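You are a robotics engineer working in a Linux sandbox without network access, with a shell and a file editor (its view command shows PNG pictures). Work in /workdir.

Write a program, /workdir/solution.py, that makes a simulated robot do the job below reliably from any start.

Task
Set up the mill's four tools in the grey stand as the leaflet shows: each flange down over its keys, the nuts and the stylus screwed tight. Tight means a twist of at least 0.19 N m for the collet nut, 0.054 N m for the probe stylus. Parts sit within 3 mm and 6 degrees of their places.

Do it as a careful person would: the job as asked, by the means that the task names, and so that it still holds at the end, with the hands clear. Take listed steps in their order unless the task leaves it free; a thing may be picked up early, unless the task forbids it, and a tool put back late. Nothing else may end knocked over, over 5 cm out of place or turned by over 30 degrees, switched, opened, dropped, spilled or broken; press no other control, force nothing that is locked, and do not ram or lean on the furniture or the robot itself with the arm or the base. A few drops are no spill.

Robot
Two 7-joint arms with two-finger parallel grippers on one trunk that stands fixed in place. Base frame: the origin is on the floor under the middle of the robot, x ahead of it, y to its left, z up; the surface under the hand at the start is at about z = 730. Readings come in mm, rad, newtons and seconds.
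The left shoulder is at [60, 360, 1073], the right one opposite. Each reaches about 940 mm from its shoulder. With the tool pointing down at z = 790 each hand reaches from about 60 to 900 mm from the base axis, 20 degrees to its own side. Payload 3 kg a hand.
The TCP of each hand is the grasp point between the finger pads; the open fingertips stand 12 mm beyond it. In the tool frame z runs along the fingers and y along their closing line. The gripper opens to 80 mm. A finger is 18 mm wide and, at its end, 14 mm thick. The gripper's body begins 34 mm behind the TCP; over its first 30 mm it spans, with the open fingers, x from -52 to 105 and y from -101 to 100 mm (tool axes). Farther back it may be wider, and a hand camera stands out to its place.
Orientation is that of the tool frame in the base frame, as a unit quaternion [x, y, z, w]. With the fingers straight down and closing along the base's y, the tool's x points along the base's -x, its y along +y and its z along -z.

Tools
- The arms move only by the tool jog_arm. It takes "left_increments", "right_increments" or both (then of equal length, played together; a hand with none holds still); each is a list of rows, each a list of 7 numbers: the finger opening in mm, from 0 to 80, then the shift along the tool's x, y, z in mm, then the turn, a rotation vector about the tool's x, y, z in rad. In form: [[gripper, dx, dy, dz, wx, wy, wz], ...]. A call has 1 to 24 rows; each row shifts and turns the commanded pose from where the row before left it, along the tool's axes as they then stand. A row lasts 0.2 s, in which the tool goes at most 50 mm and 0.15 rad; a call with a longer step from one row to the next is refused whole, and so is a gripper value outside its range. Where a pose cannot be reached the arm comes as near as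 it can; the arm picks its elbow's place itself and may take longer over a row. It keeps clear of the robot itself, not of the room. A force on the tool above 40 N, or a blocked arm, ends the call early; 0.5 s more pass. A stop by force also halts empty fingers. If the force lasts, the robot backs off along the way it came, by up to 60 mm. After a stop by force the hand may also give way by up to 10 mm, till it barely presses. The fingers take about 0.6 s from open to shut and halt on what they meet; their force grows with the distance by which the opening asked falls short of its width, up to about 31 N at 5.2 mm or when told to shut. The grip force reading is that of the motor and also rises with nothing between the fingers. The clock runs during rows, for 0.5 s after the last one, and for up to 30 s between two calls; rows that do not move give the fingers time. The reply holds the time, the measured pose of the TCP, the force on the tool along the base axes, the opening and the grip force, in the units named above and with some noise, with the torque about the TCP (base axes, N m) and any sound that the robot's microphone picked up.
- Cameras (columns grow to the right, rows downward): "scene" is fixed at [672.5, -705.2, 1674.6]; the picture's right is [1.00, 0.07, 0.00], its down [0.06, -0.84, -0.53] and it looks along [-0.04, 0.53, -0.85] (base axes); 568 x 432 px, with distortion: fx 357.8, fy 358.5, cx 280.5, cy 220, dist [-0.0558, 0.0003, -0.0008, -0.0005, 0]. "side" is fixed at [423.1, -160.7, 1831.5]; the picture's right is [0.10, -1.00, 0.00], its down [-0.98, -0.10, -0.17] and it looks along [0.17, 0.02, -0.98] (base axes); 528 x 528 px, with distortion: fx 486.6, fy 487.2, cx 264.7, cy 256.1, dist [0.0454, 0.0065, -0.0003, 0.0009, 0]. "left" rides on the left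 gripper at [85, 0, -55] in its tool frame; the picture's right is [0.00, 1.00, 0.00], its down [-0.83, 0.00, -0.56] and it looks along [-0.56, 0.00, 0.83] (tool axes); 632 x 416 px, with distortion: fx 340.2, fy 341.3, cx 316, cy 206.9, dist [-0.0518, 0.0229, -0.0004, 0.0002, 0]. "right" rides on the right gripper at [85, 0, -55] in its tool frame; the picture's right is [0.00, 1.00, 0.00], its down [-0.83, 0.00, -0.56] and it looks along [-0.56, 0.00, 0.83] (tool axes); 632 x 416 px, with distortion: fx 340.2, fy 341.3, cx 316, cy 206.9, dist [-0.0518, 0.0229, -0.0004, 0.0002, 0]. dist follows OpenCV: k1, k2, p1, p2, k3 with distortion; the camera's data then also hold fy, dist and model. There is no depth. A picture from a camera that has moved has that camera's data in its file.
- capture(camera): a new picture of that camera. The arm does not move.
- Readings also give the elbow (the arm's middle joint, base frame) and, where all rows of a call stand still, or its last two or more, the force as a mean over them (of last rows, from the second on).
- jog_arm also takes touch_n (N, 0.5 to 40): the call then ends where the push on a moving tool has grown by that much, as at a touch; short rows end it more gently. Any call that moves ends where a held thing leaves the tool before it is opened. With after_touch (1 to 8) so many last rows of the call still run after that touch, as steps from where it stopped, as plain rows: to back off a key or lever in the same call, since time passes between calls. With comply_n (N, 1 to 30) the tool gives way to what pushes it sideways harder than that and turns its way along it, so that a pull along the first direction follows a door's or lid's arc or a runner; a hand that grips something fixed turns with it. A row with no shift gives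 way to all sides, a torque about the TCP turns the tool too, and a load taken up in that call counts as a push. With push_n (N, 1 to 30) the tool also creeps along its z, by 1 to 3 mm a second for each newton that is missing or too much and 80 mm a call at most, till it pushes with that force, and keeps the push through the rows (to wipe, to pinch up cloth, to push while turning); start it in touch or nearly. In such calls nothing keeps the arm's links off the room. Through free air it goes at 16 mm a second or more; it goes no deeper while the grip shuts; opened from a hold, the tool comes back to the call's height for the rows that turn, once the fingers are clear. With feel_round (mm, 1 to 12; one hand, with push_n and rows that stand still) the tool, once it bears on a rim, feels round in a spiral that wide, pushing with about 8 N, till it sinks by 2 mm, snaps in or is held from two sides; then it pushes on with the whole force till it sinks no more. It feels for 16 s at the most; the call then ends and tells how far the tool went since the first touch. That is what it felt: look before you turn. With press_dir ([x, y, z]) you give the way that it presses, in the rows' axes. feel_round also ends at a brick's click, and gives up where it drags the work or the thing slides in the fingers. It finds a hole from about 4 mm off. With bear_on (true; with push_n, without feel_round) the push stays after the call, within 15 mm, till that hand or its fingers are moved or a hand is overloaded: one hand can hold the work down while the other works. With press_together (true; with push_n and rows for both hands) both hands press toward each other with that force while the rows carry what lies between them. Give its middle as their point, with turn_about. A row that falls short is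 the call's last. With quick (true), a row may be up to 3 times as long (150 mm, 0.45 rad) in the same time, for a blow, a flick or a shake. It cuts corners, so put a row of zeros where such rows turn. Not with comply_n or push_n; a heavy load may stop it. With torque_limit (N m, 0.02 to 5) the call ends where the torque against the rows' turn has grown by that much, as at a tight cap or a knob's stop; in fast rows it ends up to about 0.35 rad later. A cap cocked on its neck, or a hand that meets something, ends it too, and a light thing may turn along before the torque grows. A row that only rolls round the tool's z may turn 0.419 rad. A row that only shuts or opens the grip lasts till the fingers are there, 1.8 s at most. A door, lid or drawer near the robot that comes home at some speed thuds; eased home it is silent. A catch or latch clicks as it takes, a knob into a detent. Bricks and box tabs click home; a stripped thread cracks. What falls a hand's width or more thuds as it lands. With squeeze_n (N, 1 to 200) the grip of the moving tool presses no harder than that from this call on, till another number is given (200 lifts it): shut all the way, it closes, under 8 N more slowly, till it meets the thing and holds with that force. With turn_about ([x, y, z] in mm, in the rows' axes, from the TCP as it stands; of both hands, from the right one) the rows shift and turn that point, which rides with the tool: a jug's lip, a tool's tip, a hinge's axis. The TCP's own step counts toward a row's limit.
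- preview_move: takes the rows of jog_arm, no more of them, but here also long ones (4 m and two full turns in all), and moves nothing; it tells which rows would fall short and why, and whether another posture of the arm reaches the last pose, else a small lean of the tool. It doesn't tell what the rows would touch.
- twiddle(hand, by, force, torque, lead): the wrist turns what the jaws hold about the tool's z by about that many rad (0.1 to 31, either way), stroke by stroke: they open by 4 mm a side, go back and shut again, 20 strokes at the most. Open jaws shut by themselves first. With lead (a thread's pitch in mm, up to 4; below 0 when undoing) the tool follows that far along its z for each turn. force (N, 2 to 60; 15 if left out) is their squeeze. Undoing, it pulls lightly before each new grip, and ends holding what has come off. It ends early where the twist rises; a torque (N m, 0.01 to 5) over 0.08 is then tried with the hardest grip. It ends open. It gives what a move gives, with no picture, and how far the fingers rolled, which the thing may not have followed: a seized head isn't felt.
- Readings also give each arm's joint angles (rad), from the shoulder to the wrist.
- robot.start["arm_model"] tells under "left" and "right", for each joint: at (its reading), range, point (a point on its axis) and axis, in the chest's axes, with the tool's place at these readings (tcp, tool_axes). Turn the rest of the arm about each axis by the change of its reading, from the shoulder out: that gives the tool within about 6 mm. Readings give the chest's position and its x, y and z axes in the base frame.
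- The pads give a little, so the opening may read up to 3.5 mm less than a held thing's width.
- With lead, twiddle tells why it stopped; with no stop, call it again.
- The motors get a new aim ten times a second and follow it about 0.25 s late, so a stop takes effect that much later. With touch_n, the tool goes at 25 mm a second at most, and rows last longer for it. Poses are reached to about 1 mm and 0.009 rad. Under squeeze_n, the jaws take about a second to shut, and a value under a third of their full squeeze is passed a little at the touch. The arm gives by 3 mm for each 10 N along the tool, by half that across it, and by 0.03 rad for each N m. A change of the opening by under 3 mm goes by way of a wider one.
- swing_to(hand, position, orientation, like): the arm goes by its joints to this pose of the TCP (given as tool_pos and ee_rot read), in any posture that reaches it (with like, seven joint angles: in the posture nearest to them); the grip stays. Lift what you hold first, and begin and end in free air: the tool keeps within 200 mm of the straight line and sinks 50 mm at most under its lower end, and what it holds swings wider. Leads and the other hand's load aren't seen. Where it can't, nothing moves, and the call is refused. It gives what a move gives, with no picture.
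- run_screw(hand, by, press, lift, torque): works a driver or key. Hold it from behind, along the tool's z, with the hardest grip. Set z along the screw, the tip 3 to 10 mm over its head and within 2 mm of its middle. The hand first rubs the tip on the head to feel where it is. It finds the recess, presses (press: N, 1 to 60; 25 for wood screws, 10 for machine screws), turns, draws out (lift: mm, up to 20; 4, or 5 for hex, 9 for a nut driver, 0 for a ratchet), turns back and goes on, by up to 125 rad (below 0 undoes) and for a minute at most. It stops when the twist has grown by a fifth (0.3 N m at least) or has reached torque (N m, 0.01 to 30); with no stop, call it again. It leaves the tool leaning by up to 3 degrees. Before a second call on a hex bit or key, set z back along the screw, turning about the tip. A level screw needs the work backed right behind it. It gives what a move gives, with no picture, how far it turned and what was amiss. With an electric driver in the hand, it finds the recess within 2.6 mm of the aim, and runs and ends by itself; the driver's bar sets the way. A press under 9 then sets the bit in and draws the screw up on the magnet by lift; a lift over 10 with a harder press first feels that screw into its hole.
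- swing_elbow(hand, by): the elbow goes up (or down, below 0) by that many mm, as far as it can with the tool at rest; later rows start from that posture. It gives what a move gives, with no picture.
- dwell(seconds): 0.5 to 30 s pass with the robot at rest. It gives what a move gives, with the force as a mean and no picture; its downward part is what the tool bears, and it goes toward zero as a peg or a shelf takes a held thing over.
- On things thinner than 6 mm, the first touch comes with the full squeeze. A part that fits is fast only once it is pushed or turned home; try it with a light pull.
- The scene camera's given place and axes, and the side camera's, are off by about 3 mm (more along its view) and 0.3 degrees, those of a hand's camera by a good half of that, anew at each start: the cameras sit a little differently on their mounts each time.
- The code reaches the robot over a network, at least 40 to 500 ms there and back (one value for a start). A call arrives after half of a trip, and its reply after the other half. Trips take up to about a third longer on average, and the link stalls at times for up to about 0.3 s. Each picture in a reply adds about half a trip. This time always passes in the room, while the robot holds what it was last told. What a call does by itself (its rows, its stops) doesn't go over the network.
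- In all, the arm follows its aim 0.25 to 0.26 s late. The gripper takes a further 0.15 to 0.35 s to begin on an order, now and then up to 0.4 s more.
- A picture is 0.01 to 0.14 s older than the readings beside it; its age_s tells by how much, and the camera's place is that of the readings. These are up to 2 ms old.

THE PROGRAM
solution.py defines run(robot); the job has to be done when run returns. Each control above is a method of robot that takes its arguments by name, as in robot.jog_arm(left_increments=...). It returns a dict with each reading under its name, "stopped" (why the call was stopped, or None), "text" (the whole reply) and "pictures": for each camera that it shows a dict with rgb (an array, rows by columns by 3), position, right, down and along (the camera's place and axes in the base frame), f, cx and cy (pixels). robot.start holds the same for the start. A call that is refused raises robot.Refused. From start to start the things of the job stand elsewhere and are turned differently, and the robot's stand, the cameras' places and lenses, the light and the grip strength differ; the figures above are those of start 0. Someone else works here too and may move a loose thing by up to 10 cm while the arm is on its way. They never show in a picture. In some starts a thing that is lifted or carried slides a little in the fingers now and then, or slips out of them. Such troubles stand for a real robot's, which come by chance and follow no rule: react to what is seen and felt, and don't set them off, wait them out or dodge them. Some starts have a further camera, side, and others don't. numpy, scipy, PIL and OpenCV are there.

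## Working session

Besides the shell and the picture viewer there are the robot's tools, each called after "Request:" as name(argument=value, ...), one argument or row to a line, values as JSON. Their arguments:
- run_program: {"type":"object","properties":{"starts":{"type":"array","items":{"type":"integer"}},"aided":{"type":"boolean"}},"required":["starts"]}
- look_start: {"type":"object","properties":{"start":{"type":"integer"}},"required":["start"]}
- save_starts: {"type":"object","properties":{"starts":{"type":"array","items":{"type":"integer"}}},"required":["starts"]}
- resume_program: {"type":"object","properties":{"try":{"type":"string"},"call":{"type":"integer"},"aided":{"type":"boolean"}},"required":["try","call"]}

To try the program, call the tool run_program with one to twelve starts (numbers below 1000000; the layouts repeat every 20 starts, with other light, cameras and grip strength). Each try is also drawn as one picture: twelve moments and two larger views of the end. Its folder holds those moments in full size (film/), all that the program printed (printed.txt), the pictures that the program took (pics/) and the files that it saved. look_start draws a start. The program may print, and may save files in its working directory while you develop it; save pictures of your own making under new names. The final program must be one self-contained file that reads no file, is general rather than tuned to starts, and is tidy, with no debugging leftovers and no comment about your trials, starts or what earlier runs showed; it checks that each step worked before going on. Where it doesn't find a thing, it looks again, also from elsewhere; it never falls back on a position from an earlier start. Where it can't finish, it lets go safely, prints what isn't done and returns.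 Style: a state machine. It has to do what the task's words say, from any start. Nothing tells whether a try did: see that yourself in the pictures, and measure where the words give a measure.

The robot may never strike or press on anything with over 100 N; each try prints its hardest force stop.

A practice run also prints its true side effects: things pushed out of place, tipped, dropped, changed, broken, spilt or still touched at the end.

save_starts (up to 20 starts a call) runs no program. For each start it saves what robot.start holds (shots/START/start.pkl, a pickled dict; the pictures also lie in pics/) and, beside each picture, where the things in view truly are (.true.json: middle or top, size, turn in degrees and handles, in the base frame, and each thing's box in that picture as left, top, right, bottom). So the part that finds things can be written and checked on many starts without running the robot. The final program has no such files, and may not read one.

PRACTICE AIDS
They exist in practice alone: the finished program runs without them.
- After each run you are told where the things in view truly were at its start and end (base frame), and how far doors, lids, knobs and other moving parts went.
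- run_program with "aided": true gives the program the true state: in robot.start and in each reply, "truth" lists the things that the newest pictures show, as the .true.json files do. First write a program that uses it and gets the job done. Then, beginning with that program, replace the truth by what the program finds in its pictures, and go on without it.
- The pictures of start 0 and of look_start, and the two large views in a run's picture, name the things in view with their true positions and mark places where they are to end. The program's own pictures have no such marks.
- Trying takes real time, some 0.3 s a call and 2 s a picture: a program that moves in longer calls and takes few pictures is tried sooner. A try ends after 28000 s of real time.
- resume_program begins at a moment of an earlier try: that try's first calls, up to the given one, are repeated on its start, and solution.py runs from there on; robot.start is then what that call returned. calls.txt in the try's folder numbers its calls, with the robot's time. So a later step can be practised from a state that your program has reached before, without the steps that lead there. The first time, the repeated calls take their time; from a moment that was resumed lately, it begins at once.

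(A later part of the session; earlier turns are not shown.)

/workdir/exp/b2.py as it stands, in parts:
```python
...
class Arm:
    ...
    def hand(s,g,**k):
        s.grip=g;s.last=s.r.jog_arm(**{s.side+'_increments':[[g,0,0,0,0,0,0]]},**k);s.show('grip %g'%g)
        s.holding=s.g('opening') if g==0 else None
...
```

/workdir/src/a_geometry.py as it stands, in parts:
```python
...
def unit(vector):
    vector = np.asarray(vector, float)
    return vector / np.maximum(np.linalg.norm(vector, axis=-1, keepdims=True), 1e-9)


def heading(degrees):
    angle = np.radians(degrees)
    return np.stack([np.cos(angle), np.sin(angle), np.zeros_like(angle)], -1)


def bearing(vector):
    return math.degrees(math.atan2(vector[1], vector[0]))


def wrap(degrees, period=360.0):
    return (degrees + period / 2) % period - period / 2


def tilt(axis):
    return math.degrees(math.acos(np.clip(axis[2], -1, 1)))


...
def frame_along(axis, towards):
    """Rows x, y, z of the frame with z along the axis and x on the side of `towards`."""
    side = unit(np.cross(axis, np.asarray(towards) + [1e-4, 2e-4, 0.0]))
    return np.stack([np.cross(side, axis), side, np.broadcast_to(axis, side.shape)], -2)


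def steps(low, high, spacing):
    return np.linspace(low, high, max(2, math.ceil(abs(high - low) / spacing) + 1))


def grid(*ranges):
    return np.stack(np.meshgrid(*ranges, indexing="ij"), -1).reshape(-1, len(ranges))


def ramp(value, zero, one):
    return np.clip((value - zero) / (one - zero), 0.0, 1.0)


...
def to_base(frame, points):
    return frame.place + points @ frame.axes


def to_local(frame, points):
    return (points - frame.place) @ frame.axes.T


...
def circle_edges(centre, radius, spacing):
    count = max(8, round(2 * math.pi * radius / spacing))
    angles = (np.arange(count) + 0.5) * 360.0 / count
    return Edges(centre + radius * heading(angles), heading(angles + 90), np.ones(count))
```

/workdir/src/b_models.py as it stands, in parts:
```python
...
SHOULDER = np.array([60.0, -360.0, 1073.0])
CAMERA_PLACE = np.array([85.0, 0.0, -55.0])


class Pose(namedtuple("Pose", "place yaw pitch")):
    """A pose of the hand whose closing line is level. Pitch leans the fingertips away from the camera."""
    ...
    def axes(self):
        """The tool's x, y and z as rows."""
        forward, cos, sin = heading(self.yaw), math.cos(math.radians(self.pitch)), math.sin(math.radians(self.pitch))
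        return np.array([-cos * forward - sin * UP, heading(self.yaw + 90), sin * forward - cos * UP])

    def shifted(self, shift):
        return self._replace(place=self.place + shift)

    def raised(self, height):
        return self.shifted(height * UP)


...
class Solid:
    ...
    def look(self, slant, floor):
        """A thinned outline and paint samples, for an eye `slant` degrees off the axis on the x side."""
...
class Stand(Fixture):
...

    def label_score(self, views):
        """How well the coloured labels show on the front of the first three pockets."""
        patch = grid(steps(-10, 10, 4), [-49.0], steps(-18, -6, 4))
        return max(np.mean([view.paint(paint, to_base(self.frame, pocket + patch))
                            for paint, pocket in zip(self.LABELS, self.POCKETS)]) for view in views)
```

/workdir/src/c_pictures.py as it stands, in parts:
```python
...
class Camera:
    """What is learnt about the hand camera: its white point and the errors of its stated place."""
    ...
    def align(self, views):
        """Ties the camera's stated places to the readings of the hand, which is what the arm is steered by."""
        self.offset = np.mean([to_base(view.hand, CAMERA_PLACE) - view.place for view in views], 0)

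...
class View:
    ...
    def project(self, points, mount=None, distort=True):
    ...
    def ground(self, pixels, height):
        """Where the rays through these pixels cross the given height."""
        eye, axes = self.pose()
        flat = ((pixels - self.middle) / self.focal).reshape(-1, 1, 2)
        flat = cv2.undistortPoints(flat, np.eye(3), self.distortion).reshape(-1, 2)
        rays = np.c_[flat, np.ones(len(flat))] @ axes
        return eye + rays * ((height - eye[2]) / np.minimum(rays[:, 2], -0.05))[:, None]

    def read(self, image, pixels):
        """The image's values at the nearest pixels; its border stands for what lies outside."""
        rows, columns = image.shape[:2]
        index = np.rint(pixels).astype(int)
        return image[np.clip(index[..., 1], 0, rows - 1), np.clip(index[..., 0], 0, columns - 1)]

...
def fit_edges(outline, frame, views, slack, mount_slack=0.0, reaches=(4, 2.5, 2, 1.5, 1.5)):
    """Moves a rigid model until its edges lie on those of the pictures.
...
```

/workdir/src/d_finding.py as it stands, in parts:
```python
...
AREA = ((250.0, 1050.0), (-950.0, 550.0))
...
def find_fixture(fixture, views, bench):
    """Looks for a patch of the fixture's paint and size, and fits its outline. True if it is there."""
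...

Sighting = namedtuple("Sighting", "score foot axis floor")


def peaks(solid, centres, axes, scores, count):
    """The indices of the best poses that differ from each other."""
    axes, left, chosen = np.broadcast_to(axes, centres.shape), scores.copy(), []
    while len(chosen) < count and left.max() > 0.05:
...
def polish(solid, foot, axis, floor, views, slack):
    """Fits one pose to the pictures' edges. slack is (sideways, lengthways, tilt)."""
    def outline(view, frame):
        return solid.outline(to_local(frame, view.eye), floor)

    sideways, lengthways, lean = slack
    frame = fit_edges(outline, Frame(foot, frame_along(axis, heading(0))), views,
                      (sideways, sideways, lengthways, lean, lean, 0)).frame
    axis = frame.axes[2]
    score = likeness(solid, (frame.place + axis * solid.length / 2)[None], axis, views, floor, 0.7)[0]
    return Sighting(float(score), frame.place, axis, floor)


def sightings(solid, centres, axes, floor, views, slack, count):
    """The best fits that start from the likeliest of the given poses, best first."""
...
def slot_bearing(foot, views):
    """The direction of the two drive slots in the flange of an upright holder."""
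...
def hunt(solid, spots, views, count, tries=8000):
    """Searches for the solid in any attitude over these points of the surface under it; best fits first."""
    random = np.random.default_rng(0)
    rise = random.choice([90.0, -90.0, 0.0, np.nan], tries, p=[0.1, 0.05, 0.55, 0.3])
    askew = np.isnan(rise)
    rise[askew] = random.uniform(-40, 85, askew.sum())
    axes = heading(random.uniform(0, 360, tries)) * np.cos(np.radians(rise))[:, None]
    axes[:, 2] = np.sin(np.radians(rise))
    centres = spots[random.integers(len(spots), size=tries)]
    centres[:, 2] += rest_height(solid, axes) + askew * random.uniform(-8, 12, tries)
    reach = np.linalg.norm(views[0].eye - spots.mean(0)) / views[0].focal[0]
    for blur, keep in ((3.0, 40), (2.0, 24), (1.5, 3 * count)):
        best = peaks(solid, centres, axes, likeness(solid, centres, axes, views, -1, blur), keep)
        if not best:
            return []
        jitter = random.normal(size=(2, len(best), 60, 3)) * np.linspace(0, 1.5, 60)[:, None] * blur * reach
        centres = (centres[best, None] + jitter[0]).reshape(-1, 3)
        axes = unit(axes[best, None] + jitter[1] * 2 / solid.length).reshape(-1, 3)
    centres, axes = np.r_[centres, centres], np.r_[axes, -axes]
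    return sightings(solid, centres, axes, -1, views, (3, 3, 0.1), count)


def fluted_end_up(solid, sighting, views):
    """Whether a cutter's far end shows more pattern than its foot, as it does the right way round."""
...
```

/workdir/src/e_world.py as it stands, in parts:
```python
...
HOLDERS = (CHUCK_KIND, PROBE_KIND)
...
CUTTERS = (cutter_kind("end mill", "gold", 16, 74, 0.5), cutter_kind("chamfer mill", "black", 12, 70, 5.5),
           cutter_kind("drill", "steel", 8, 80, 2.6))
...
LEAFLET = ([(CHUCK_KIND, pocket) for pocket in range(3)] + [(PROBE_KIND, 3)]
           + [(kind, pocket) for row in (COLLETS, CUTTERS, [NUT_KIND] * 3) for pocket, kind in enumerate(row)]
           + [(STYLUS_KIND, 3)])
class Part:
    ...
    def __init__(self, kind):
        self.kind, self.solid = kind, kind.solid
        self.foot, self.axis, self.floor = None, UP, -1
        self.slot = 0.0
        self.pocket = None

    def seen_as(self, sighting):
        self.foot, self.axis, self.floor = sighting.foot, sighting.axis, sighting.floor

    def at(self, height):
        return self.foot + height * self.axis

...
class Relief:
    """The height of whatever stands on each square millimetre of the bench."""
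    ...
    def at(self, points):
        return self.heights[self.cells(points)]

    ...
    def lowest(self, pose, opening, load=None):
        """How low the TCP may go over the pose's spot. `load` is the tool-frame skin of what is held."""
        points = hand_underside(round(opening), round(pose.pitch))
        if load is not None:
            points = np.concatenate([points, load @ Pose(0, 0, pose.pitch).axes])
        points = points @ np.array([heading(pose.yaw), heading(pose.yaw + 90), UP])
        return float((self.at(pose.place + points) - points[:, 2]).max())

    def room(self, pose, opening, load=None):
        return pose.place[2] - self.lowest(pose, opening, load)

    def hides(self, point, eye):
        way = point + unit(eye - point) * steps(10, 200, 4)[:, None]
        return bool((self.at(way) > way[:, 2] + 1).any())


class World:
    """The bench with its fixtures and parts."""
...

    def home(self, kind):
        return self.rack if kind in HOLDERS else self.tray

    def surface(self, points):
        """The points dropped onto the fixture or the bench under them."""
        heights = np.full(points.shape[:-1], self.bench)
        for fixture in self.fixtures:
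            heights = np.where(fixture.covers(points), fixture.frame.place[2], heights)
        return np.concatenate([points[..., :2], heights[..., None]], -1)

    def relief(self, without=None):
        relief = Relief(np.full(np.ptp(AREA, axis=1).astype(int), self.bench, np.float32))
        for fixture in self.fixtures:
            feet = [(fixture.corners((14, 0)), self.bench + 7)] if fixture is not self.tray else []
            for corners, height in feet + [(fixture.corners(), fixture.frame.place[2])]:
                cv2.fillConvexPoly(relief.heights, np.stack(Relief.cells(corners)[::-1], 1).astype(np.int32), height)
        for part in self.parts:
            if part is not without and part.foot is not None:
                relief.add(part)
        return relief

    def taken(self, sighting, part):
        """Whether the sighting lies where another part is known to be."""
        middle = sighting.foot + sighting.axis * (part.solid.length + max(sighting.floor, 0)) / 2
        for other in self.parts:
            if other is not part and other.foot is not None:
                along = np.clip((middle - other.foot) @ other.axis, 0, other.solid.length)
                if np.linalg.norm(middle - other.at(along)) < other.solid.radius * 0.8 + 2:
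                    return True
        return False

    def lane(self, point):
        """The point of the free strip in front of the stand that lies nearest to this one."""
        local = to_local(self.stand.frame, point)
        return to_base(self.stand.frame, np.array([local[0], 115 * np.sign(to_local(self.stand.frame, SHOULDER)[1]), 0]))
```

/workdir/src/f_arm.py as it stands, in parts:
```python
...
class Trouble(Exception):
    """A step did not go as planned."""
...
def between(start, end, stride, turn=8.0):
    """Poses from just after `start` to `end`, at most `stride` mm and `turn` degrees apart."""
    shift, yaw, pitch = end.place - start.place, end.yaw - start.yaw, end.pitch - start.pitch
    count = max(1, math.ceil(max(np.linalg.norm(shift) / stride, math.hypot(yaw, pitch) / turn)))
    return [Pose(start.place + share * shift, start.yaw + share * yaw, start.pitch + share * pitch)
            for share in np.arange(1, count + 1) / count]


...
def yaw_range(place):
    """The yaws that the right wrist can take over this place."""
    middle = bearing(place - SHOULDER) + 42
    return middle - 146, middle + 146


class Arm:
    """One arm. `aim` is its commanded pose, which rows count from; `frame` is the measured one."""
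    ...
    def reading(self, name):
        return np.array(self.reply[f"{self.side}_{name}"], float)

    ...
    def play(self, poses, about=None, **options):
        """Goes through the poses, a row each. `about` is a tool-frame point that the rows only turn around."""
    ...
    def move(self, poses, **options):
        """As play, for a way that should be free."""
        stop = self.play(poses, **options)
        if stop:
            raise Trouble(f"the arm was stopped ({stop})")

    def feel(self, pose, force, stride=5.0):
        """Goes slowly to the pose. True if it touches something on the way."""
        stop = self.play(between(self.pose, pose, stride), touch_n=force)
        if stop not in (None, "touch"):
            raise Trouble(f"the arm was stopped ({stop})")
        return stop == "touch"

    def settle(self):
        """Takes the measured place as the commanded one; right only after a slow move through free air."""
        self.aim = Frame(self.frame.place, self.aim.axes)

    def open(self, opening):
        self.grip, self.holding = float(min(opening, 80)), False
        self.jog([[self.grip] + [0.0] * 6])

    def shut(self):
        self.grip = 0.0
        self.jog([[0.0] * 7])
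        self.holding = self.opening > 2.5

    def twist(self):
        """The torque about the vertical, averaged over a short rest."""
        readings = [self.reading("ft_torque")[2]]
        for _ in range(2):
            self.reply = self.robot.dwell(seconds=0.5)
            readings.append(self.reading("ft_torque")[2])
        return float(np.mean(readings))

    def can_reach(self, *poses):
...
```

View /workdir/v/a.png

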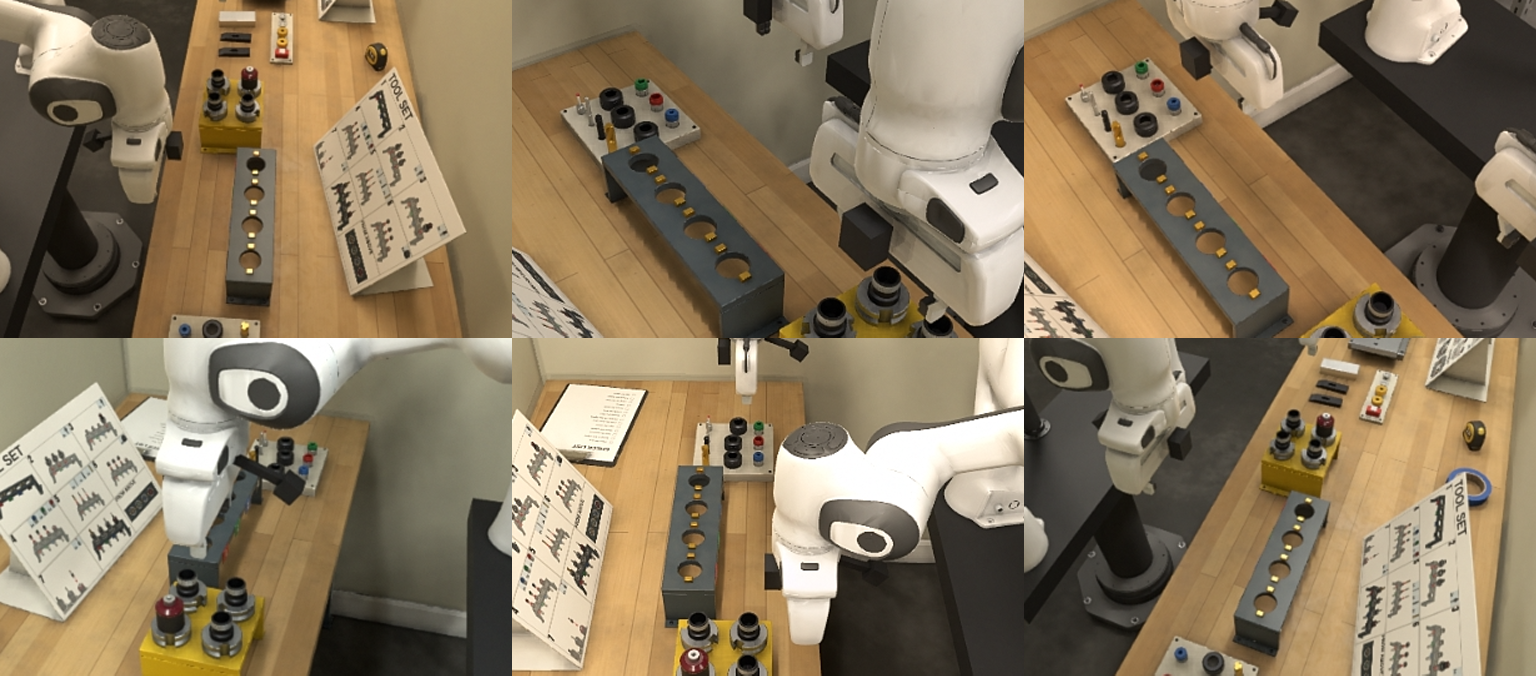

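```bash
cd /workdir && python - <<'EOF'
import re
def sub(path,a,b):
    s=open(path).read(); assert s.count(a)==1,(path,a,s.count(a)); open(path,'w').write(s.replace(a,b))
sub('src/b_models.py','CAMERA_PLACE = np.array([85.0, 0.0, -55.0])\n','CAMERA_PLACE, CAMERA_AXIS = np.array([85.0, 0.0, -55.0]), np.array([-0.56, 0.0, 0.83])\n')
sub('src/d_finding.py','''    """Fits one pose to the pictures' edges. slack is (sideways, lengthways, tilt)."""
    def outline(view, frame):
        return solid.outline(to_local(frame, view.eye), floor)

    sideways, lengthways, lean = slack
    frame = fit_edges(outline, Frame(foot, frame_along(axis, heading(0))), views,
                      (sideways, sideways, lengthways, lean, lean, 0)).frame
''','''    """Fits one pose to the pictures' edges, with that slack in a frame whose y is level."""
    def outline(view, frame):
        return solid.outline(to_local(frame, view.eye), floor)

    frame = fit_edges(outline, Frame(foot, frame_along(axis, UP)), views, slack).frame
''')
sub('src/d_finding.py','''Sighting = namedtuple("Sighting", "score foot axis floor")
''','''Sighting = namedtuple("Sighting", "score foot axis floor")

# The slack of a fit: three shifts and three turns.
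LOOSE, UPRIGHT, STANDING = (3, 3, 3, 0.1, 0.1, 0), (3, 3, 3, 0, 0, 0), (3, 3, 0, 0, 0, 0)
LYING, HELD = (0, 3, 3, 0.1, 0, 0), (0.1, 0.1, 3, 0, 0, 0)
''')
sub('src/d_finding.py','return sightings(solid, centres, axes, -1, views, (3, 3, 0.1), count)','return sightings(solid, centres, axes, -1, views, LOOSE, count)')
open('src/d_finding.py','a').write('''

def changes(view, earlier, height):
    """Marks the pixels that differ from an earlier picture taken from about the same place."""
    rows, columns = view.clear.shape
    pixels = grid(np.arange(rows), np.arange(columns))[:, ::-1].astype(float)
    back = earlier.project(view.ground(pixels, height)).reshape(rows, columns, 2).astype(np.float32)
    before = cv2.remap(earlier.colours, back[..., 0], back[..., 1], cv2.INTER_LINEAR, borderMode=cv2.BORDER_REPLICATE)
    excess = np.maximum(view.colours - cv2.dilate(before, None), cv2.erode(before, None) - view.colours).max(-1)
    return cv2.morphologyEx((excess > 0.07) * view.clear, cv2.MORPH_OPEN, np.ones((2, 2), np.uint8))
''')
sub('src/e_world.py','''    def hides(self, point, eye):
        way = point + unit(eye - point) * steps(10, 200, 4)[:, None]
''','''    def hides(self, point, radius, eye):
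        """Whether something stands between the eye and a thing of that radius."""
        way = point + unit(eye - point) * steps(2 * radius + 5, np.linalg.norm(eye - point), 4)[:, None]
''')
sub('src/e_world.py','''    def home(self, kind):
''','''    def rest_on(self, bench):
        self.bench = bench
        for fixture in self.fixtures:
            fixture.frame.place[2] = bench + fixture.height

    def home(self, kind):
''')
sub('src/e_world.py','''        relief = Relief(np.full(np.ptp(AREA, axis=1).astype(int), self.bench, np.float32))
        for fixture in self.fixtures:
            feet = [(fixture.corners((14, 0)), self.bench + 7)] if fixture is not self.tray else []
''','''        """The bench as the hand meets it. The leaflet's side and the bench's ends count as built up."""
        xs, ys = (np.arange(*span) for span in AREA)
        offsets = xs[:, None] - self.stand.frame.place[0], ys - self.stand.frame.place[1]
        along, behind = (axis[0] * offsets[0] + axis[1] * offsets[1] for axis in self.stand.frame.axes[:2])
        built_up = np.maximum(ramp(behind, 120, 310) * (abs(along) < 330), abs(along) > 650)
        relief = Relief((self.bench + 270 * built_up).astype(np.float32))
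        for fixture in self.fixtures:
            feet = [(fixture.corners((14, 14 * (fixture is self.rack))), self.bench + 7)] * (fixture is not self.tray)
''')
sub('src/e_world.py','''            if other is not part and other.foot is not None:
                along''','''            if other is not part and other.foot is not None and (other.pocket is None or other.pocket != part.pocket):
                along''')
sub('src/e_world.py','''        local = to_local(self.stand.frame, point)
        return to_base(self.stand.frame, np.array([local[0], 115 * np.sign(to_local(self.stand.frame, SHOULDER)[1]), 0]))
''','''        return to_base(self.stand.frame, np.array([to_local(self.stand.frame, point)[0], -115, -self.stand.height]))

    def centre(self, pocket):
        """The point of the stand's top that lies on the axis of what has been built in this pocket."""
        nominal = self.stand.pocket(pocket)
        feet = [part.foot for part in self.parts if part.placed and part.pocket == pocket]
        return np.r_[np.mean([nominal] + feet + feet[-1:], 0)[:2], nominal[2]]

    def news(self, view, earlier, radius):
        """The spots where something of that radius may lie that was not in the earlier picture."""
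        changed = changes(view, earlier, self.bench + 20)
        for part in self.parts:
            if part.foot is not None:
                shown = part.skin(2)
                hull = cv2.convexHull(view.project(shown[shown[:, 2] > self.surface(shown)[:, 2] - 1]).astype(np.int32))
                cv2.fillConvexPoly(changed, hull, 0)
                cv2.polylines(changed, [hull], True, 0, 5)
        pixels, spots = np.argwhere(changed)[:, ::-1].astype(float), [np.zeros((0, 3))]
        for height in {self.bench, *(fixture.frame.place[2] for fixture in self.fixtures)} if len(pixels) else ():
            points = self.surface(view.ground(pixels, height + radius))
            spots.append(points[points[:, 2] == height])
        return np.concatenate(spots)
''')
sub('src/e_world.py','''        self.slot = 0.0
        self.pocket = None
''','''        self.slot = None
        self.pocket, self.placed = None, False
''')
sub('src/f_arm.py','''    def settle(self):
        """Takes the measured place as the commanded one; right only after a slow move through free air."""
        self.aim = Frame(self.frame.place, self.aim.axes)
''','''    def settle(self):
        """Takes out the offset of the measured place; right only after a gentle move through free air."""
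        offset = self.frame.place - self.aim.place
        self.aim = Frame(self.aim.place + offset * (0.5 + 0.5 * ramp(np.abs(offset), 0.7, 1.5)), self.aim.axes)
''')
EOF
cat > src/g_plans.py <<'EOF'


# ---------------------------------------------------------------- plans

def route(start, goals, relief, opening, load=None):
    """The corners of a way through the goals that keeps 15 mm over the relief; too low a goal is passed over."""
    corners = [start]
    for goal in goals:
        here = corners[-1]
        level = 15 + max(relief.lowest(pose, opening, load) for pose in [here] + between(here, goal, 8, 5))
        corners += [pose.raised(max(0.0, level - pose.place[2])) for pose in (here, goal)]
    return corners[1:] + [goals[-1]]


def viewpoint(point, yaw, distance, pitch=0.0):
    """The pose from which the camera has the point in the middle of its picture."""
    pose = Pose(point, yaw, pitch)
    return pose.shifted(-(CAMERA_PLACE + distance * CAMERA_AXIS) @ pose.axes)


def viewpoints(point, radius, relief, yaw, distance):
    """Two poses, the first near the given yaw, that show a thing from different sides."""
    roomy, options = relief.widened(12), []
    for turn in steps(*yaw_range(point), 15):
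        for extra in range(0, 300, 15):
            pose = viewpoint(point, turn, distance + extra)
            if roomy.room(pose, 80) > 15:
                break
        options.append((2 * extra + 1000 * relief.hides(point, radius, to_base(pose, CAMERA_PLACE)), pose))
    first = min(options, key=lambda option: option[0] + abs(option[1].yaw - yaw))[1]
    others = [option for option in options if 70 < abs(option[1].yaw - first.yaw) < 150]
    return first, min(others, key=lambda option: option[0] + abs(option[1].yaw - first.yaw) + abs(option[1].yaw) / 4)[1]


class Hold(namedtuple("Hold", "foot axis slot")):
    """Where a held part is in the tool's frame; `slot` is the bearing of its slots less the hand's yaw."""

    @classmethod
    def of(cls, hand, foot, axis, slot=None):
        """The fingers centre the part on their closing line."""
        return cls(to_local(hand, foot) * [1, 0, 1], unit(hand.axes @ axis * [1, 0, 1]), slot)

    @property
    def pitch(self):
        """The pitch of the hand that stands the part upright."""
        pitch = math.degrees(math.atan2(-self.axis[0], -self.axis[2]))
        return pitch if abs(pitch) > 1.5 else 0.0

    def pose(self, foot, yaw, pitch=None):
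        pose = Pose(foot, yaw, self.pitch if pitch is None else pitch)
        return pose.shifted(-self.foot @ pose.axes)

    def skin(self, solid):
        return to_base(Frame(self.foot, frame_along(self.axis, (0, 1, 0))), solid.skin(3))


Grip = namedtuple("Grip", "merit pose opening width hold")


def pad_chord(hold, span):
    """How much of that span of the part's heights lies between the pads."""
    points = hold.foot + np.arange(*span, 0.5)[:, None] * hold.axis
    return 0.5 * np.sum((np.abs(points[:, 0]) < 9) & (points[:, 2] > -6) & (points[:, 2] < 12))


def grips(part, relief, margin, leaning):
    """The grips that have room in the relief, best first: along the part's axis, or leaning across it."""
    kind, found = part.kind, []
    width = 2 * part.solid.radius if leaning else kind.width
    opening = min(80, width + 2 * margin + 3)
    if part.slot is not None and not leaning:
        yaws = part.slot + 15 + 30 * np.arange(-18, 18)
    else:
        yaws = bearing(part.axis) + 10 * np.arange(-45, 45)
    low, high = yaw_range(part.foot)
    for yaw in yaws[(low < yaws) & (yaws < high)]:
        askew = abs(part.axis @ heading(yaw + 90))
        along = math.degrees(math.atan2(-part.axis @ heading(yaw), part.axis[2]))
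        merit, slot = -30 * askew - 0.005 * abs(yaw - 20), None if part.slot is None else part.slot - yaw
        if askew > 0.2:
            continue
        if not leaning:
            pose = Pose(part.at(kind.grip), yaw, along)
            if -50 <= along <= 30 and relief.room(pose, opening) > 0.5:
                found.append(Grip(merit, pose, opening, width, Hold.of(pose, part.foot, part.axis, slot)))
            continue
        for pitch, height in grid(np.arange(-55.0, 31.0, 5), steps(kind.body[0] + 3, kind.body[1] + 6, 4)):
            pose = Pose(part.at(height), yaw, pitch)
            pose = pose.shifted(-5 * pose.axes[2])
            pose = pose.raised(max(0.0, 0.7 - relief.room(pose, opening)))
            hold = Hold.of(pose, part.foot, part.axis)
            chord = pad_chord(hold, kind.body)
            if chord >= 5:
                balance = abs(height - np.mean(kind.body))
                found.append(Grip(merit + min(chord, 12) - 0.05 * balance - 0.05 * abs(pitch), pose, opening, width, hold))
    return sorted(found, key=lambda grip: -grip.merit)


Landing = namedtuple("Landing", "yaw last_yaw short")


def shortfalls(relief, hold, foot, yaws, opening):
    """For each yaw: by how much the hand is kept from bringing the upright part's foot to this point."""
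    return np.array([max(0.0, 1.0 - relief.room(hold.pose(foot, yaw), opening)) for yaw in yaws])


def sweep(relief, hold, foot, opening, allowed):
    """The widest turn that the hand can make round the upright part, at most `allowed` mm too high."""
    yaws = steps(*yaw_range(foot), 4)
    short = shortfalls(relief, hold, foot, yaws, opening)
    runs, count = ndimage.label(short <= allowed)
    best = max((runs == run for run in range(1, count + 1)), default=None,
               key=lambda run: np.ptp(yaws[run]) - 0.2 * abs(yaws[run].mean()))
    if best is None or np.ptp(yaws[best]) < 45:
        return None
    return Landing(yaws[best].max(), yaws[best].min(), short[best].max())


def landing(relief, kind, hold, centre, key_bearing, opening):
    """How the hand can bring a part, held like this, to its place; None if it cannot."""
    foot = centre + kind.touch * UP
    if abs(hold.pitch) > 62:
        return None
    if kind.twist:
        return sweep(relief, hold, foot, opening, 0.0)
    low, high = yaw_range(centre)
    yaws = steps(low, high, 10) if hold.slot is None else key_bearing - hold.slot + 180 * np.arange(-4, 5)
    yaws = yaws[(low <= yaws) & (yaws <= high)]
    short = shortfalls(relief, hold, foot, yaws, opening)
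    best = np.argmin(short + 0.02 * np.abs(yaws))
    return Landing(yaws[best], yaws[best], short[best]) if short[best] < 12 else None


def screwing_holds(kind):
    """The grips for turning a part that stands on its thread, the handiest first."""
    for pitch in (0.0, -35.0, -40.0, 40.0):
        pose = Pose(UP * (kind.body[1] - 4 if pitch else kind.grip), 0.0, pitch)
        yield Hold.of(pose.shifted(-8 * pose.axes[2]) if pitch else pose, np.zeros(3), UP)


def laying(relief, world, part, hold, opening):
    """A pose that lays the held part on its side on a free spot, the way it is easiest to pick up."""
    spots = [world.lane(world.stand.pocket(pocket)) for pocket in (2, 1, 3, 0)]
    around = circle_edges(np.zeros(3), 30, 8).points
    spot = next((spot for spot in spots if relief.at(spot + around).max() < world.bench + 1), None)
    pitch = min((wrap(hold.pitch + side) for side in (-90, 90)), key=abs)
    if spot is None or not -65 < pitch < 42:
        return None
    pose = Pose(spot, 90.0, float(np.clip(pitch, -55, 30)))
    pose = pose._replace(yaw=pose.yaw if (hold.axis @ pose.axes)[1] > 0 else pose.yaw - 180 + 15)
    pose = pose.shifted(-(hold.foot + hold.axis * part.solid.length / 2) @ pose.axes)
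    return pose.raised(-relief.room(pose, opening, hold.skin(part.solid)))
EOF
cat > src/h_job.py <<'EOF'


# ---------------------------------------------------------------- the state machine

SURE, LIKELY = 0.45, 0.31      # scores of a sighting
ATTEMPTS = 9                   # at one step of the leaflet
PROBES = [np.zeros(3)] + [radius * heading(angle) for radius, count in ((1.2, 6), (2.4, 10), (3.6, 14))
                          for angle in np.arange(count) * 360.0 / count]


class Job:
    """Each state does one thing, checks it, and returns the next state."""

    def __init__(self, robot):
        self.robot, self.arm, self.camera, self.world = robot, Arm(robot, "right"), Camera(), World()
        self.steps, self.undone = list(LEAFLET), []
        self.references, self.leads = [], []
        self.part = self.grip = self.hold = self.landing = self.resting_pose = None
        self.attempts = 0

    def run(self):
        state = self.survey
        while state:
            try:
                state = state()
            except (Trouble, self.robot.Refused) as trouble:
                print(f"Trouble in {state.__name__}{f' ({self.part.kind.name})' if self.part else ''}: {trouble}")
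                state = self.finish if state == self.give_up or not self.part else self.recover

    # ---- moving and looking

    def travel(self, *goals, relief=None):
        """Goes to the last pose by way of the others, as low as is safe."""
        arm, load = self.arm, self.hold.skin(self.part.solid) if self.arm.holding else None
        relief = relief or self.world.relief(without=self.part if arm.holding else None)
        poses = [arm.pose]
        for corner in route(arm.pose, goals, relief.widened(12), arm.opening if arm.holding else 80, load):
            if np.linalg.norm(corner.place - poses[-1].place) > 0.01 or corner[1:] != poses[-1][1:]:
                poses += between(poses[-1], corner, 30 if arm.holding else 45)
        arm.move(poses[1:])

    def look_from(self, pose):
        self.travel(pose)
        return self.arm.look(self.camera)

    def inspect(self, point, radius, distance=155):
        """Two close pictures of a thing, from different sides."""
        self.arm.grip = 80.0
        return [self.look_from(pose) for pose in viewpoints(point, radius, self.world.relief(), self.arm.pose.yaw, distance)]

    def let_go(self):
        self.arm.open(self.grip.opening)
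        self.travel(self.arm.pose.raised(20 + self.part.solid.length - self.part.kind.grip))

    # ---- getting to know the bench

    def survey(self):
        left, world = Arm(self.robot, "left"), self.world
        left.move(between(left.pose, Pose(np.array([450.0, 480.0, 1100.0]), 0.0, 0.0), 45))
        for spots in (((600, -480), (600, -180), (590, 90)), ((480, 150), (480, -200), (480, -650), (720, -350))):
            for x, y in spots:
                pose = Pose(np.array([x, y, 1100.0]), 0.0, -20.0)
                self.arm.move(between(self.arm.pose, pose, 45))
                self.references.append((pose, self.arm.look(self.camera)))
            views = [view for _, view in self.references]
            self.camera.balance(views)
            self.camera.align(views)
            if all([find_fixture(fixture, views, world.bench) for fixture in (world.stand, world.rack, world.tray)]):
                world.stand.face(views)
                return self.calibrate
        raise Trouble("the stand, the rack or the tray was not found")

    def calibrate(self):
        """Feels the height of the stand, then fits the stand and the camera's mount to pictures from all sides."""
        arm, world, stand = self.arm, self.world, self.world.stand
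        spot = Pose(to_base(stand.frame, np.array([0, -28, 12])), bearing(stand.frame.axes[1]), 0.0)
        arm.grip = 0.0
        arm.move(between(arm.pose, spot.raised(200), 45) + between(spot.raised(200), spot.raised(25), 45))
        if not arm.feel(spot.raised(-20), 4, stride=2.5):
            raise Trouble("the stand's top was not felt")
        world.rest_on(arm.frame.place[2] - 12 - stand.height)
        arm.grip = 80.0
        views = [view for _, view in self.references]
        views += [self.look_from(viewpoint(stand.frame.place, yaw, 195)) for yaw in steps(*yaw_range(spot.place), 100)]
        self.camera.align(views)
        fit = fit_edges(stand.outline, stand.frame, views, (5, 5, 0, 0, 0, 0.05), (3, 3, 3, 0.01, 0.01, 0.01),
                        (8, 6, 4, 3, 2, 2, 1.5, 1.5))
        if fit.support < 0.6:
            raise Trouble("the stand does not look as it should")
        stand.frame, self.camera.mount = fit.frame, fit.mount
        for fixture in (world.rack, world.tray):
            find_fixture(fixture, views, world.bench)
        return self.take_stock

    def take_stock(self):
        """Notes the parts that stand in the rack and the tray."""
        world = self.world
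        wide = [view for _, view in self.references]
        for yaw in (60.0, -15.0):
            pose = viewpoint(world.tray.frame.place + 20 * UP, yaw, 240, -10.0)
            self.references.append((pose, self.look_from(pose)))
        close = [view for _, view in self.references[-2:]]
        for kind in sorted({part.kind for part in world.parts}, key=lambda kind: (-kind.solid.radius, kind.name)):
            solid, fixture = kind.solid, world.home(kind)
            spans = [steps(-half, half, 2.5) for half in fixture.half - 8]
            centres = to_base(fixture.frame, grid(*spans, [solid.length / 2 - kind.sink]))
            found = sightings(solid, centres, UP, kind.sink - 1, wide if kind in HOLDERS else close, STANDING, 8)
            for part in (part for part in world.parts if part.kind is kind):
                for sighting in found:
                    if part.foot is None and sighting.score > LIKELY and not world.taken(sighting, part):
                        part.seen_as(sighting)
        return self.choose

    # ---- finding the next part

    def choose(self):
        if not self.steps:
            return self.finish
        kind, pocket = self.steps.pop(0)
        goal = self.world.stand.pocket(pocket)
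        self.part = min((part for part in self.world.parts if part.kind is kind and part.pocket is None),
                        key=lambda part: np.inf if part.foot is None else np.linalg.norm(part.foot - goal))
        self.part.pocket, self.attempts, self.leads = pocket, 0, []
        return self.search if self.part.foot is None else self.locate

    def examine(self, heights):
        """Looks for the part where it is thought to be: upright and this much higher, or in any attitude nearby."""
        part, solid, world = self.part, self.part.solid, self.world
        views = self.inspect(part.middle, solid.radius)
        found = []
        if tilt(part.axis) < 10:
            centres = part.foot + grid(steps(-10, 10, 2), steps(-10, 10, 2), np.array(heights) + solid.length / 2)
            found = sightings(solid, centres, UP, part.floor, views, LOOSE, 3)
        found = [sighting for sighting in found if not world.taken(sighting, part)]
        if not found or found[0].score < SURE:
            for reach in (15, 45):
                spots = world.surface(part.middle + grid(steps(-reach, reach, 1), steps(-reach, reach, 1), [0]))
                found += [sighting._replace(score=0.85 * sighting.score)
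                          for sighting in hunt(solid, spots, views, 4, 400 * reach) if not world.taken(sighting, part)]
        best = max(found, key=lambda sighting: sighting.score, default=None)
        if best is None or best.score < LIKELY:
            return False
        part.seen_as(self.refined(best, views))
        part.slot = slot_bearing(part.foot, views) if part.kind in HOLDERS and tilt(part.axis) < 6 else None
        return True

    def refined(self, sighting, views):
        """The sighting with its attitude set straight, where it is all but upright or lying flat."""
        kind, solid = self.part.kind, self.part.solid
        foot, axis = sighting.foot, sighting.axis
        middle = foot + axis * solid.length / 2
        if tilt(axis) < 2.5:
            rest = self.world.surface(foot)[2] - kind.sink * (sighting.floor > 0)
            if abs(foot[2] - rest) < 2:
                return polish(solid, np.r_[middle[:2], rest], UP, sighting.floor, views, STANDING)
            return polish(solid, middle - UP * solid.length / 2, UP, sighting.floor, views, UPRIGHT)
        rest = self.world.surface(middle)[2] + solid.radius
        if abs(axis[2]) < 0.08 and abs(middle[2] - rest) < 4:
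            axis = unit(axis * [1, 1, 0])
            centres = np.r_[middle[:2], rest] + grid([0], steps(-3, 3, 1), steps(-8, 8, 1)) @ frame_along(axis, UP)
            sighting = (sightings(solid, centres, axis, -1, views, LYING, 2) + [sighting])[0]
        if kind in CUTTERS and sighting.floor < 0 and not fluted_end_up(solid, sighting, views):
            return sighting._replace(foot=sighting.foot + sighting.axis * solid.length, axis=-sighting.axis)
        return sighting

    def locate(self):
        while not self.examine([0]):
            if not self.leads:
                return self.search
            self.part.seen_as(self.leads.pop(0))
        self.leads = []
        return self.judge

    def search(self):
        """Takes the survey's pictures again, and hunts for the part wherever they have changed."""
        part, world = self.part, self.world
        self.attempts += 3
        if self.attempts > ATTEMPTS:
            return self.give_up
        part.foot, self.arm.grip = None, 80.0
        pairs = [(self.look_from(pose), earlier) for pose, earlier in self.references[::-1]]
        spots = np.concatenate([world.news(view, earlier, part.solid.radius) for view, earlier in pairs])
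        tiles, found = np.rint(spots / 50) @ [1, 100, 10000], []
        for tile in np.unique(tiles):
            here = spots[tiles == tile]
            middle = here.mean(0)
            views = sorted((view for view, _ in pairs if view.read(view.clear, view.project(middle))),
                           key=lambda view: np.linalg.norm(view.eye - middle))[:3]
            if len(here) > 5 and views:
                found += hunt(part.solid, here, views, 2, 4000)
        self.leads = []
        for sighting in sorted(found, key=lambda sighting: -sighting.score):
            if not world.taken(sighting, part) and len(self.leads) < 5 and all(
                    np.linalg.norm(sighting.foot - lead.foot) > 30 for lead in self.leads):
                self.leads.append(sighting)
        if not self.leads:
            return self.search
        part.seen_as(self.leads.pop(0))
        return self.locate

    def judge(self):
        """Decides from the part's pose what is left to do with it."""
        part, kind = self.part, self.part.kind
        offset = part.foot - self.world.centre(part.pocket)
        centred = np.linalg.norm(offset[:2]) < 2.5 and tilt(part.axis) < 4
        if centred and abs(offset[2] - kind.seat) < 2 and (part.tight or not kind.twist):
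            part.placed = True
            return self.choose
        self.attempts += 1
        if self.attempts > ATTEMPTS:
            return self.give_up
        return self.screw if kind.twist and centred and offset[2] < kind.touch + 1.5 else self.grasp

    # ---- bringing it to its place

    def plan_grip(self):
        """A grip from which the part can go to its place; failing that, one from which it can be laid handier."""
        part, world = self.part, self.world
        relief, others = world.relief(), world.relief(without=part).widened(2)
        centre, keys = world.centre(part.pocket), bearing(world.stand.frame.axes[0])
        reliefs, previews = {margin: relief.widened(margin) for margin in (7, 4, 1.5)}, 0
        for aside in (False, True):
            for leaning in (False, True):
                for margin, widened in reliefs.items():
                    unreachable = []
                    for grip in grips(part, widened, margin, leaning):
                        if grip.pose.yaw in unreachable:
                            continue
                        plan = None if aside else landing(others, part.kind, grip.hold, centre, keys, grip.opening)
                        goal = (laying(others, world, part, grip.hold, grip.opening) if aside else
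                                plan and grip.hold.pose(centre + part.kind.mouth * UP, plan.yaw))
                        if goal and self.arm.can_reach(grip.pose.raised(60), grip.pose, grip.pose.raised(60), goal):
                            return grip, plan, goal if aside else grip.pose
                        unreachable += [grip.pose.yaw] if goal else []
        raise Trouble("there is no room to grip it")

    def grasp(self):
        arm, part = self.arm, self.part
        self.grip, self.landing, self.resting_pose = self.plan_grip()
        pose, relief = self.grip.pose, self.world.relief()
        above = pose.raised(max(0.0, -relief.widened(12).room(pose, 0)) + 3)
        arm.grip = self.grip.opening
        self.travel(above.raised(15), relief=relief)
        if arm.feel(above, 6):
            raise Trouble("something is in the hand's way")
        arm.settle()
        if arm.feel(pose, 6, stride=4) and arm.frame.place[2] > pose.place[2] + 3:
            raise Trouble("the fingers met something")
        arm.shut()
        if not -4 < arm.opening - self.grip.width < 1.5:
            arm.open(self.grip.opening)
            raise Trouble("the fingers did not close on it")
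        self.hold = Hold.of(arm.frame, part.foot, part.axis, self.grip.hold.slot)
        return self.lift

    def lift(self):
        arm, relief = self.arm, self.world.relief(without=self.part).widened(3)
        height = 8 + max(0.0, -relief.room(arm.pose, arm.opening, self.hold.skin(self.part.solid)))
        if arm.feel(arm.pose.raised(height), 22):
            arm.open(self.grip.opening)
            raise Trouble("it is stuck")
        return self.carry if self.landing else self.set_down

    def carry(self):
        """Takes the part along the front of the stand, and then over its pocket."""
        world, here = self.world, self.arm.pose
        centre = world.centre(self.part.pocket)
        over = self.hold.pose(centre, self.landing.yaw)
        relief = world.relief(without=self.part)
        over = over.raised(18 - relief.widened(12).room(over, self.arm.opening, self.hold.skin(self.part.solid)))
        square = bearing(world.stand.frame.axes[1])
        lane = [self.hold.pose(world.lane(point), square) for point in (here.place, centre)]
        self.travel(*lane * int(np.linalg.norm((here.place - centre)[:2]) > 60), over, relief=relief)
        return self.insert

    def check_hold(self):
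        """Measures how far the part has slid along its axis."""
        solid, view = self.part.solid, self.arm.look(self.camera)
        axis = self.hold.axis @ view.hand.axes
        centres = to_base(view.hand, self.hold.foot) + axis * (solid.length / 2 + steps(-16, 4, 0.5))[:, None]
        for sighting in sightings(solid, centres, axis, -1, [view], HELD, 2)[:1]:
            slide = (sighting.foot - to_base(view.hand, self.hold.foot)) @ axis
            if sighting.score > LIKELY and abs(slide) > 2:
                self.hold = self.hold._replace(foot=self.hold.foot + slide * self.hold.axis)

    def height(self):
        """How high the held part's foot is over the stand."""
        return to_base(self.arm.frame, self.hold.foot)[2] - self.world.stand.frame.place[2]

    def insert(self):
        """Lowers the part into its place, feeling round for the opening if it lands on the rim."""
        arm, kind, yaw = self.arm, self.part.kind, self.landing.yaw
        centre = self.world.centre(self.part.pocket)
        self.check_hold()
        arm.feel(self.hold.pose(centre + (kind.mouth + 4) * UP, yaw), 5)
        arm.settle()
        for shift in PROBES:
            depth = kind.touch + (self.landing.short or -5)
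            goal = self.hold.pose(centre + shift + depth * UP, yaw)
            goal = goal._replace(place=centre + shift + depth * UP - self.hold.foot @ arm.frame.axes)
            arm.move([goal.raised(arm.pose.place[2] - goal.place[2])])
            arm.feel(goal, 4 + 2 * (kind in HOLDERS), stride=3.5)
            if self.height() > kind.touch + self.landing.short + 4 and not shift.any():
                self.check_hold()
            if self.entered(centre + shift):
                break
            arm.move(between(arm.pose, arm.pose.raised(4), 10))
        else:
            raise Trouble("it does not go in")
        self.part.seen_as(Sighting(0.0, centre + kind.touch * UP, UP, kind.hidden - 1))
        if kind.twist:
            return self.screw
        self.let_go()
        return self.verify

    def entered(self, centre):
        """Works the part home from where it has touched. False if it stands on the rim instead."""
        arm, kind = self.arm, self.part.kind
        if kind.twist and self.height() < kind.mouth + 2.5:
            self.turn_pressing(max(self.landing.last_yaw, self.landing.yaw - 120), 8, 2.5)
            if self.height() < kind.mouth - 2 or arm.feel(arm.pose.raised(3), 4, stride=1.5):
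                return True
            arm.move(between(arm.pose, self.hold.pose(centre + (kind.mouth + 2) * UP, self.landing.yaw), 10))
        for swing in (-4, 4, 0) if kind in HOLDERS and self.hold.slot is not None else ():
            if kind.seat + 2.5 < self.height() < kind.seat + 12:
                self.turn_pressing(self.landing.yaw + swing, 0.9, 5)
        return self.height() < kind.mouth - 6 and not kind.twist

    def turn_pressing(self, yaw, pace, force):
        """Turns the held part round its axis while pressing it down."""
        arm = self.arm
        foot = to_base(arm.aim, self.hold.foot)
        arm.play([self.hold.pose(foot, turn) for turn in steps(arm.pose.yaw, yaw, pace)[1:]], about=self.hold.foot,
                 push_n=force, press_dir=[float(value) for value in -self.hold.axis])

    def set_down(self):
        """Puts the part where it was taken from, or on a free spot."""
        arm, part, pose = self.arm, self.part, self.resting_pose
        relief = self.world.relief(without=part)
        self.travel(pose.raised(12 + max(0.0, -relief.room(pose, arm.opening, self.hold.skin(part.solid)))))
        arm.feel(pose.raised(-1), 4)
        if pose is not self.grip.pose:
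            part.seen_as(Sighting(0.0, to_base(pose, self.hold.foot), self.hold.axis @ pose.axes, -1))
        self.let_go()
        return self.locate

    # ---- screwing

    def plan_strokes(self):
        part, kind = self.part, self.part.kind
        foot = self.world.centre(part.pocket) + kind.seat * UP
        relief = self.world.relief(without=part).widened(2)
        for hold in screwing_holds(kind):
            for allowed in (0, 2.5, 5):
                plan = sweep(relief, hold, foot, kind.width + 11, allowed)
                if plan and self.arm.can_reach(hold.pose(foot, plan.yaw), hold.pose(foot, plan.last_yaw)):
                    return hold, foot + plan.short * UP, plan
        raise Trouble("there is no room to turn it")

    def screw(self):
        """Turns the part stroke by stroke until it is tight."""
        arm, part, kind = self.arm, self.part, self.part.kind
        hold, foot, plan = self.plan_strokes()
        start, opening = hold.pose(foot, plan.yaw), kind.width + 11
        about, pace = (hold.foot, 8) if hold.pitch else (None, 17)
        arm.open(opening)
        self.travel(start.raised(max(0.0, 15 - self.world.relief().widened(12).room(start, 0))))
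        if arm.feel(start, 6):
            raise Trouble("the fingers met something")
        for _ in range(math.ceil(7 * 360 / (plan.yaw - plan.last_yaw))):
            arm.settle()
            arm.move([start])
            arm.shut()
            arm.holding = False
            if not -4 < arm.opening - kind.width < 1.5:
                raise Trouble("the fingers did not close on it")
            stroke = [hold.pose(foot, yaw) for yaw in steps(plan.yaw, plan.last_yaw, pace)[1:]]
            if arm.play(stroke, about, torque_limit=max(0.1, 0.6 * kind.twist)):
                part.tight = self.tighten(hold, foot, plan.last_yaw)
            arm.open(opening)
            if part.tight:
                part.foot = foot - plan.short * UP
                self.travel(arm.pose.raised(60))
                return self.verify
            arm.move([hold.pose(foot, yaw) for yaw in steps(arm.pose.yaw, plan.yaw, 8)[1:]])
        raise Trouble("it does not get tight")

    def tighten(self, hold, foot, last_yaw):
        """Turns on in small steps. True once the part bears the twist that is asked of it."""
        arm, wanted = self.arm, self.part.kind.twist
        for yaw in np.arange(arm.pose.yaw - 3, max(last_yaw, arm.pose.yaw - 65), -3):
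            arm.move([hold.pose(foot, yaw)])
            if arm.reading("ft_torque")[2] > 0.7 * wanted and arm.twist() > wanted:
                return True
        return False

    # ---- checking, and ending

    def verify(self):
        return self.judge if self.examine(np.arange(-2, 13, 2)) else self.search

    def recover(self):
        self.attempts += 1
        if self.attempts > ATTEMPTS:
            return self.give_up
        if self.arm.holding:
            return self.set_down
        self.arm.open(max(self.arm.grip, self.arm.opening + 8))
        return self.search if self.part.foot is None else self.locate

    def give_up(self):
        """Leaves this step, and those that build on it, undone."""
        pocket = self.part.pocket
        self.undone += [(self.part.kind, pocket)] + [step for step in self.steps if step[1] == pocket]
        self.steps = [step for step in self.steps if step[1] != pocket]
        if self.arm.holding:
            self.arm.feel(self.arm.pose.raised(-150), 4)
        self.arm.open(self.arm.opening + 10)
        return self.choose

    def finish(self):
        arm = self.arm
        arm.open(max(arm.grip, arm.opening + 8))
        arm.play(between(arm.pose, arm.pose.raised(max(10.0, self.world.bench + 300 - arm.pose.place[2])), 30))
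        for kind, pocket in self.undone + self.steps:
            print(f"Not done: the {kind.name} of pocket {pocket + 1}")
        return None


def run(robot):
    Job(robot).run()
EOF
python - <<'EOF'
def sub(path,a,b):
    s=open(path).read(); assert s.count(a)==1,(path,a,s.count(a)); open(path,'w').write(s.replace(a,b))
sub('/workdir/src/e_world.py','self.pocket, self.placed = None, False','self.pocket, self.placed, self.tight = None, False, False')
sub('/workdir/src/b_models.py','''    def label_score(self, views):
        """How well the coloured labels show on the front of the first three pockets."""
        patch = grid(steps(-10, 10, 4), [-49.0], steps(-18, -6, 4))
        return max(np.mean([view.paint(paint, to_base(self.frame, pocket + patch))
                            for paint, pocket in zip(self.LABELS, self.POCKETS)]) for view in views)
''','''    def face(self, views):
        """Turns the frame so that the pockets count as their coloured labels do, with y pointing to the back."""
        def labels_shown(frame):
            return max(np.mean([view.paint(paint, to_base(frame, pocket + patch))
                                for paint, pocket in zip(self.LABELS, self.POCKETS)]) for view in views)

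        patch = grid(steps(-10, 10, 4), [-49.0], steps(-18, -6, 4))
        self.frame = max(self.frame, Frame(self.frame.place, self.frame.axes * [[-1], [-1], [1]]), key=labels_shown)
''')
EOF
grep -n "mouth\|touch" src/e_world.py
```

```text
13:    mouth: float         # heights of its foot above the stand's top: where it enters its place,
14:    touch: float         # where it comes to rest,
```

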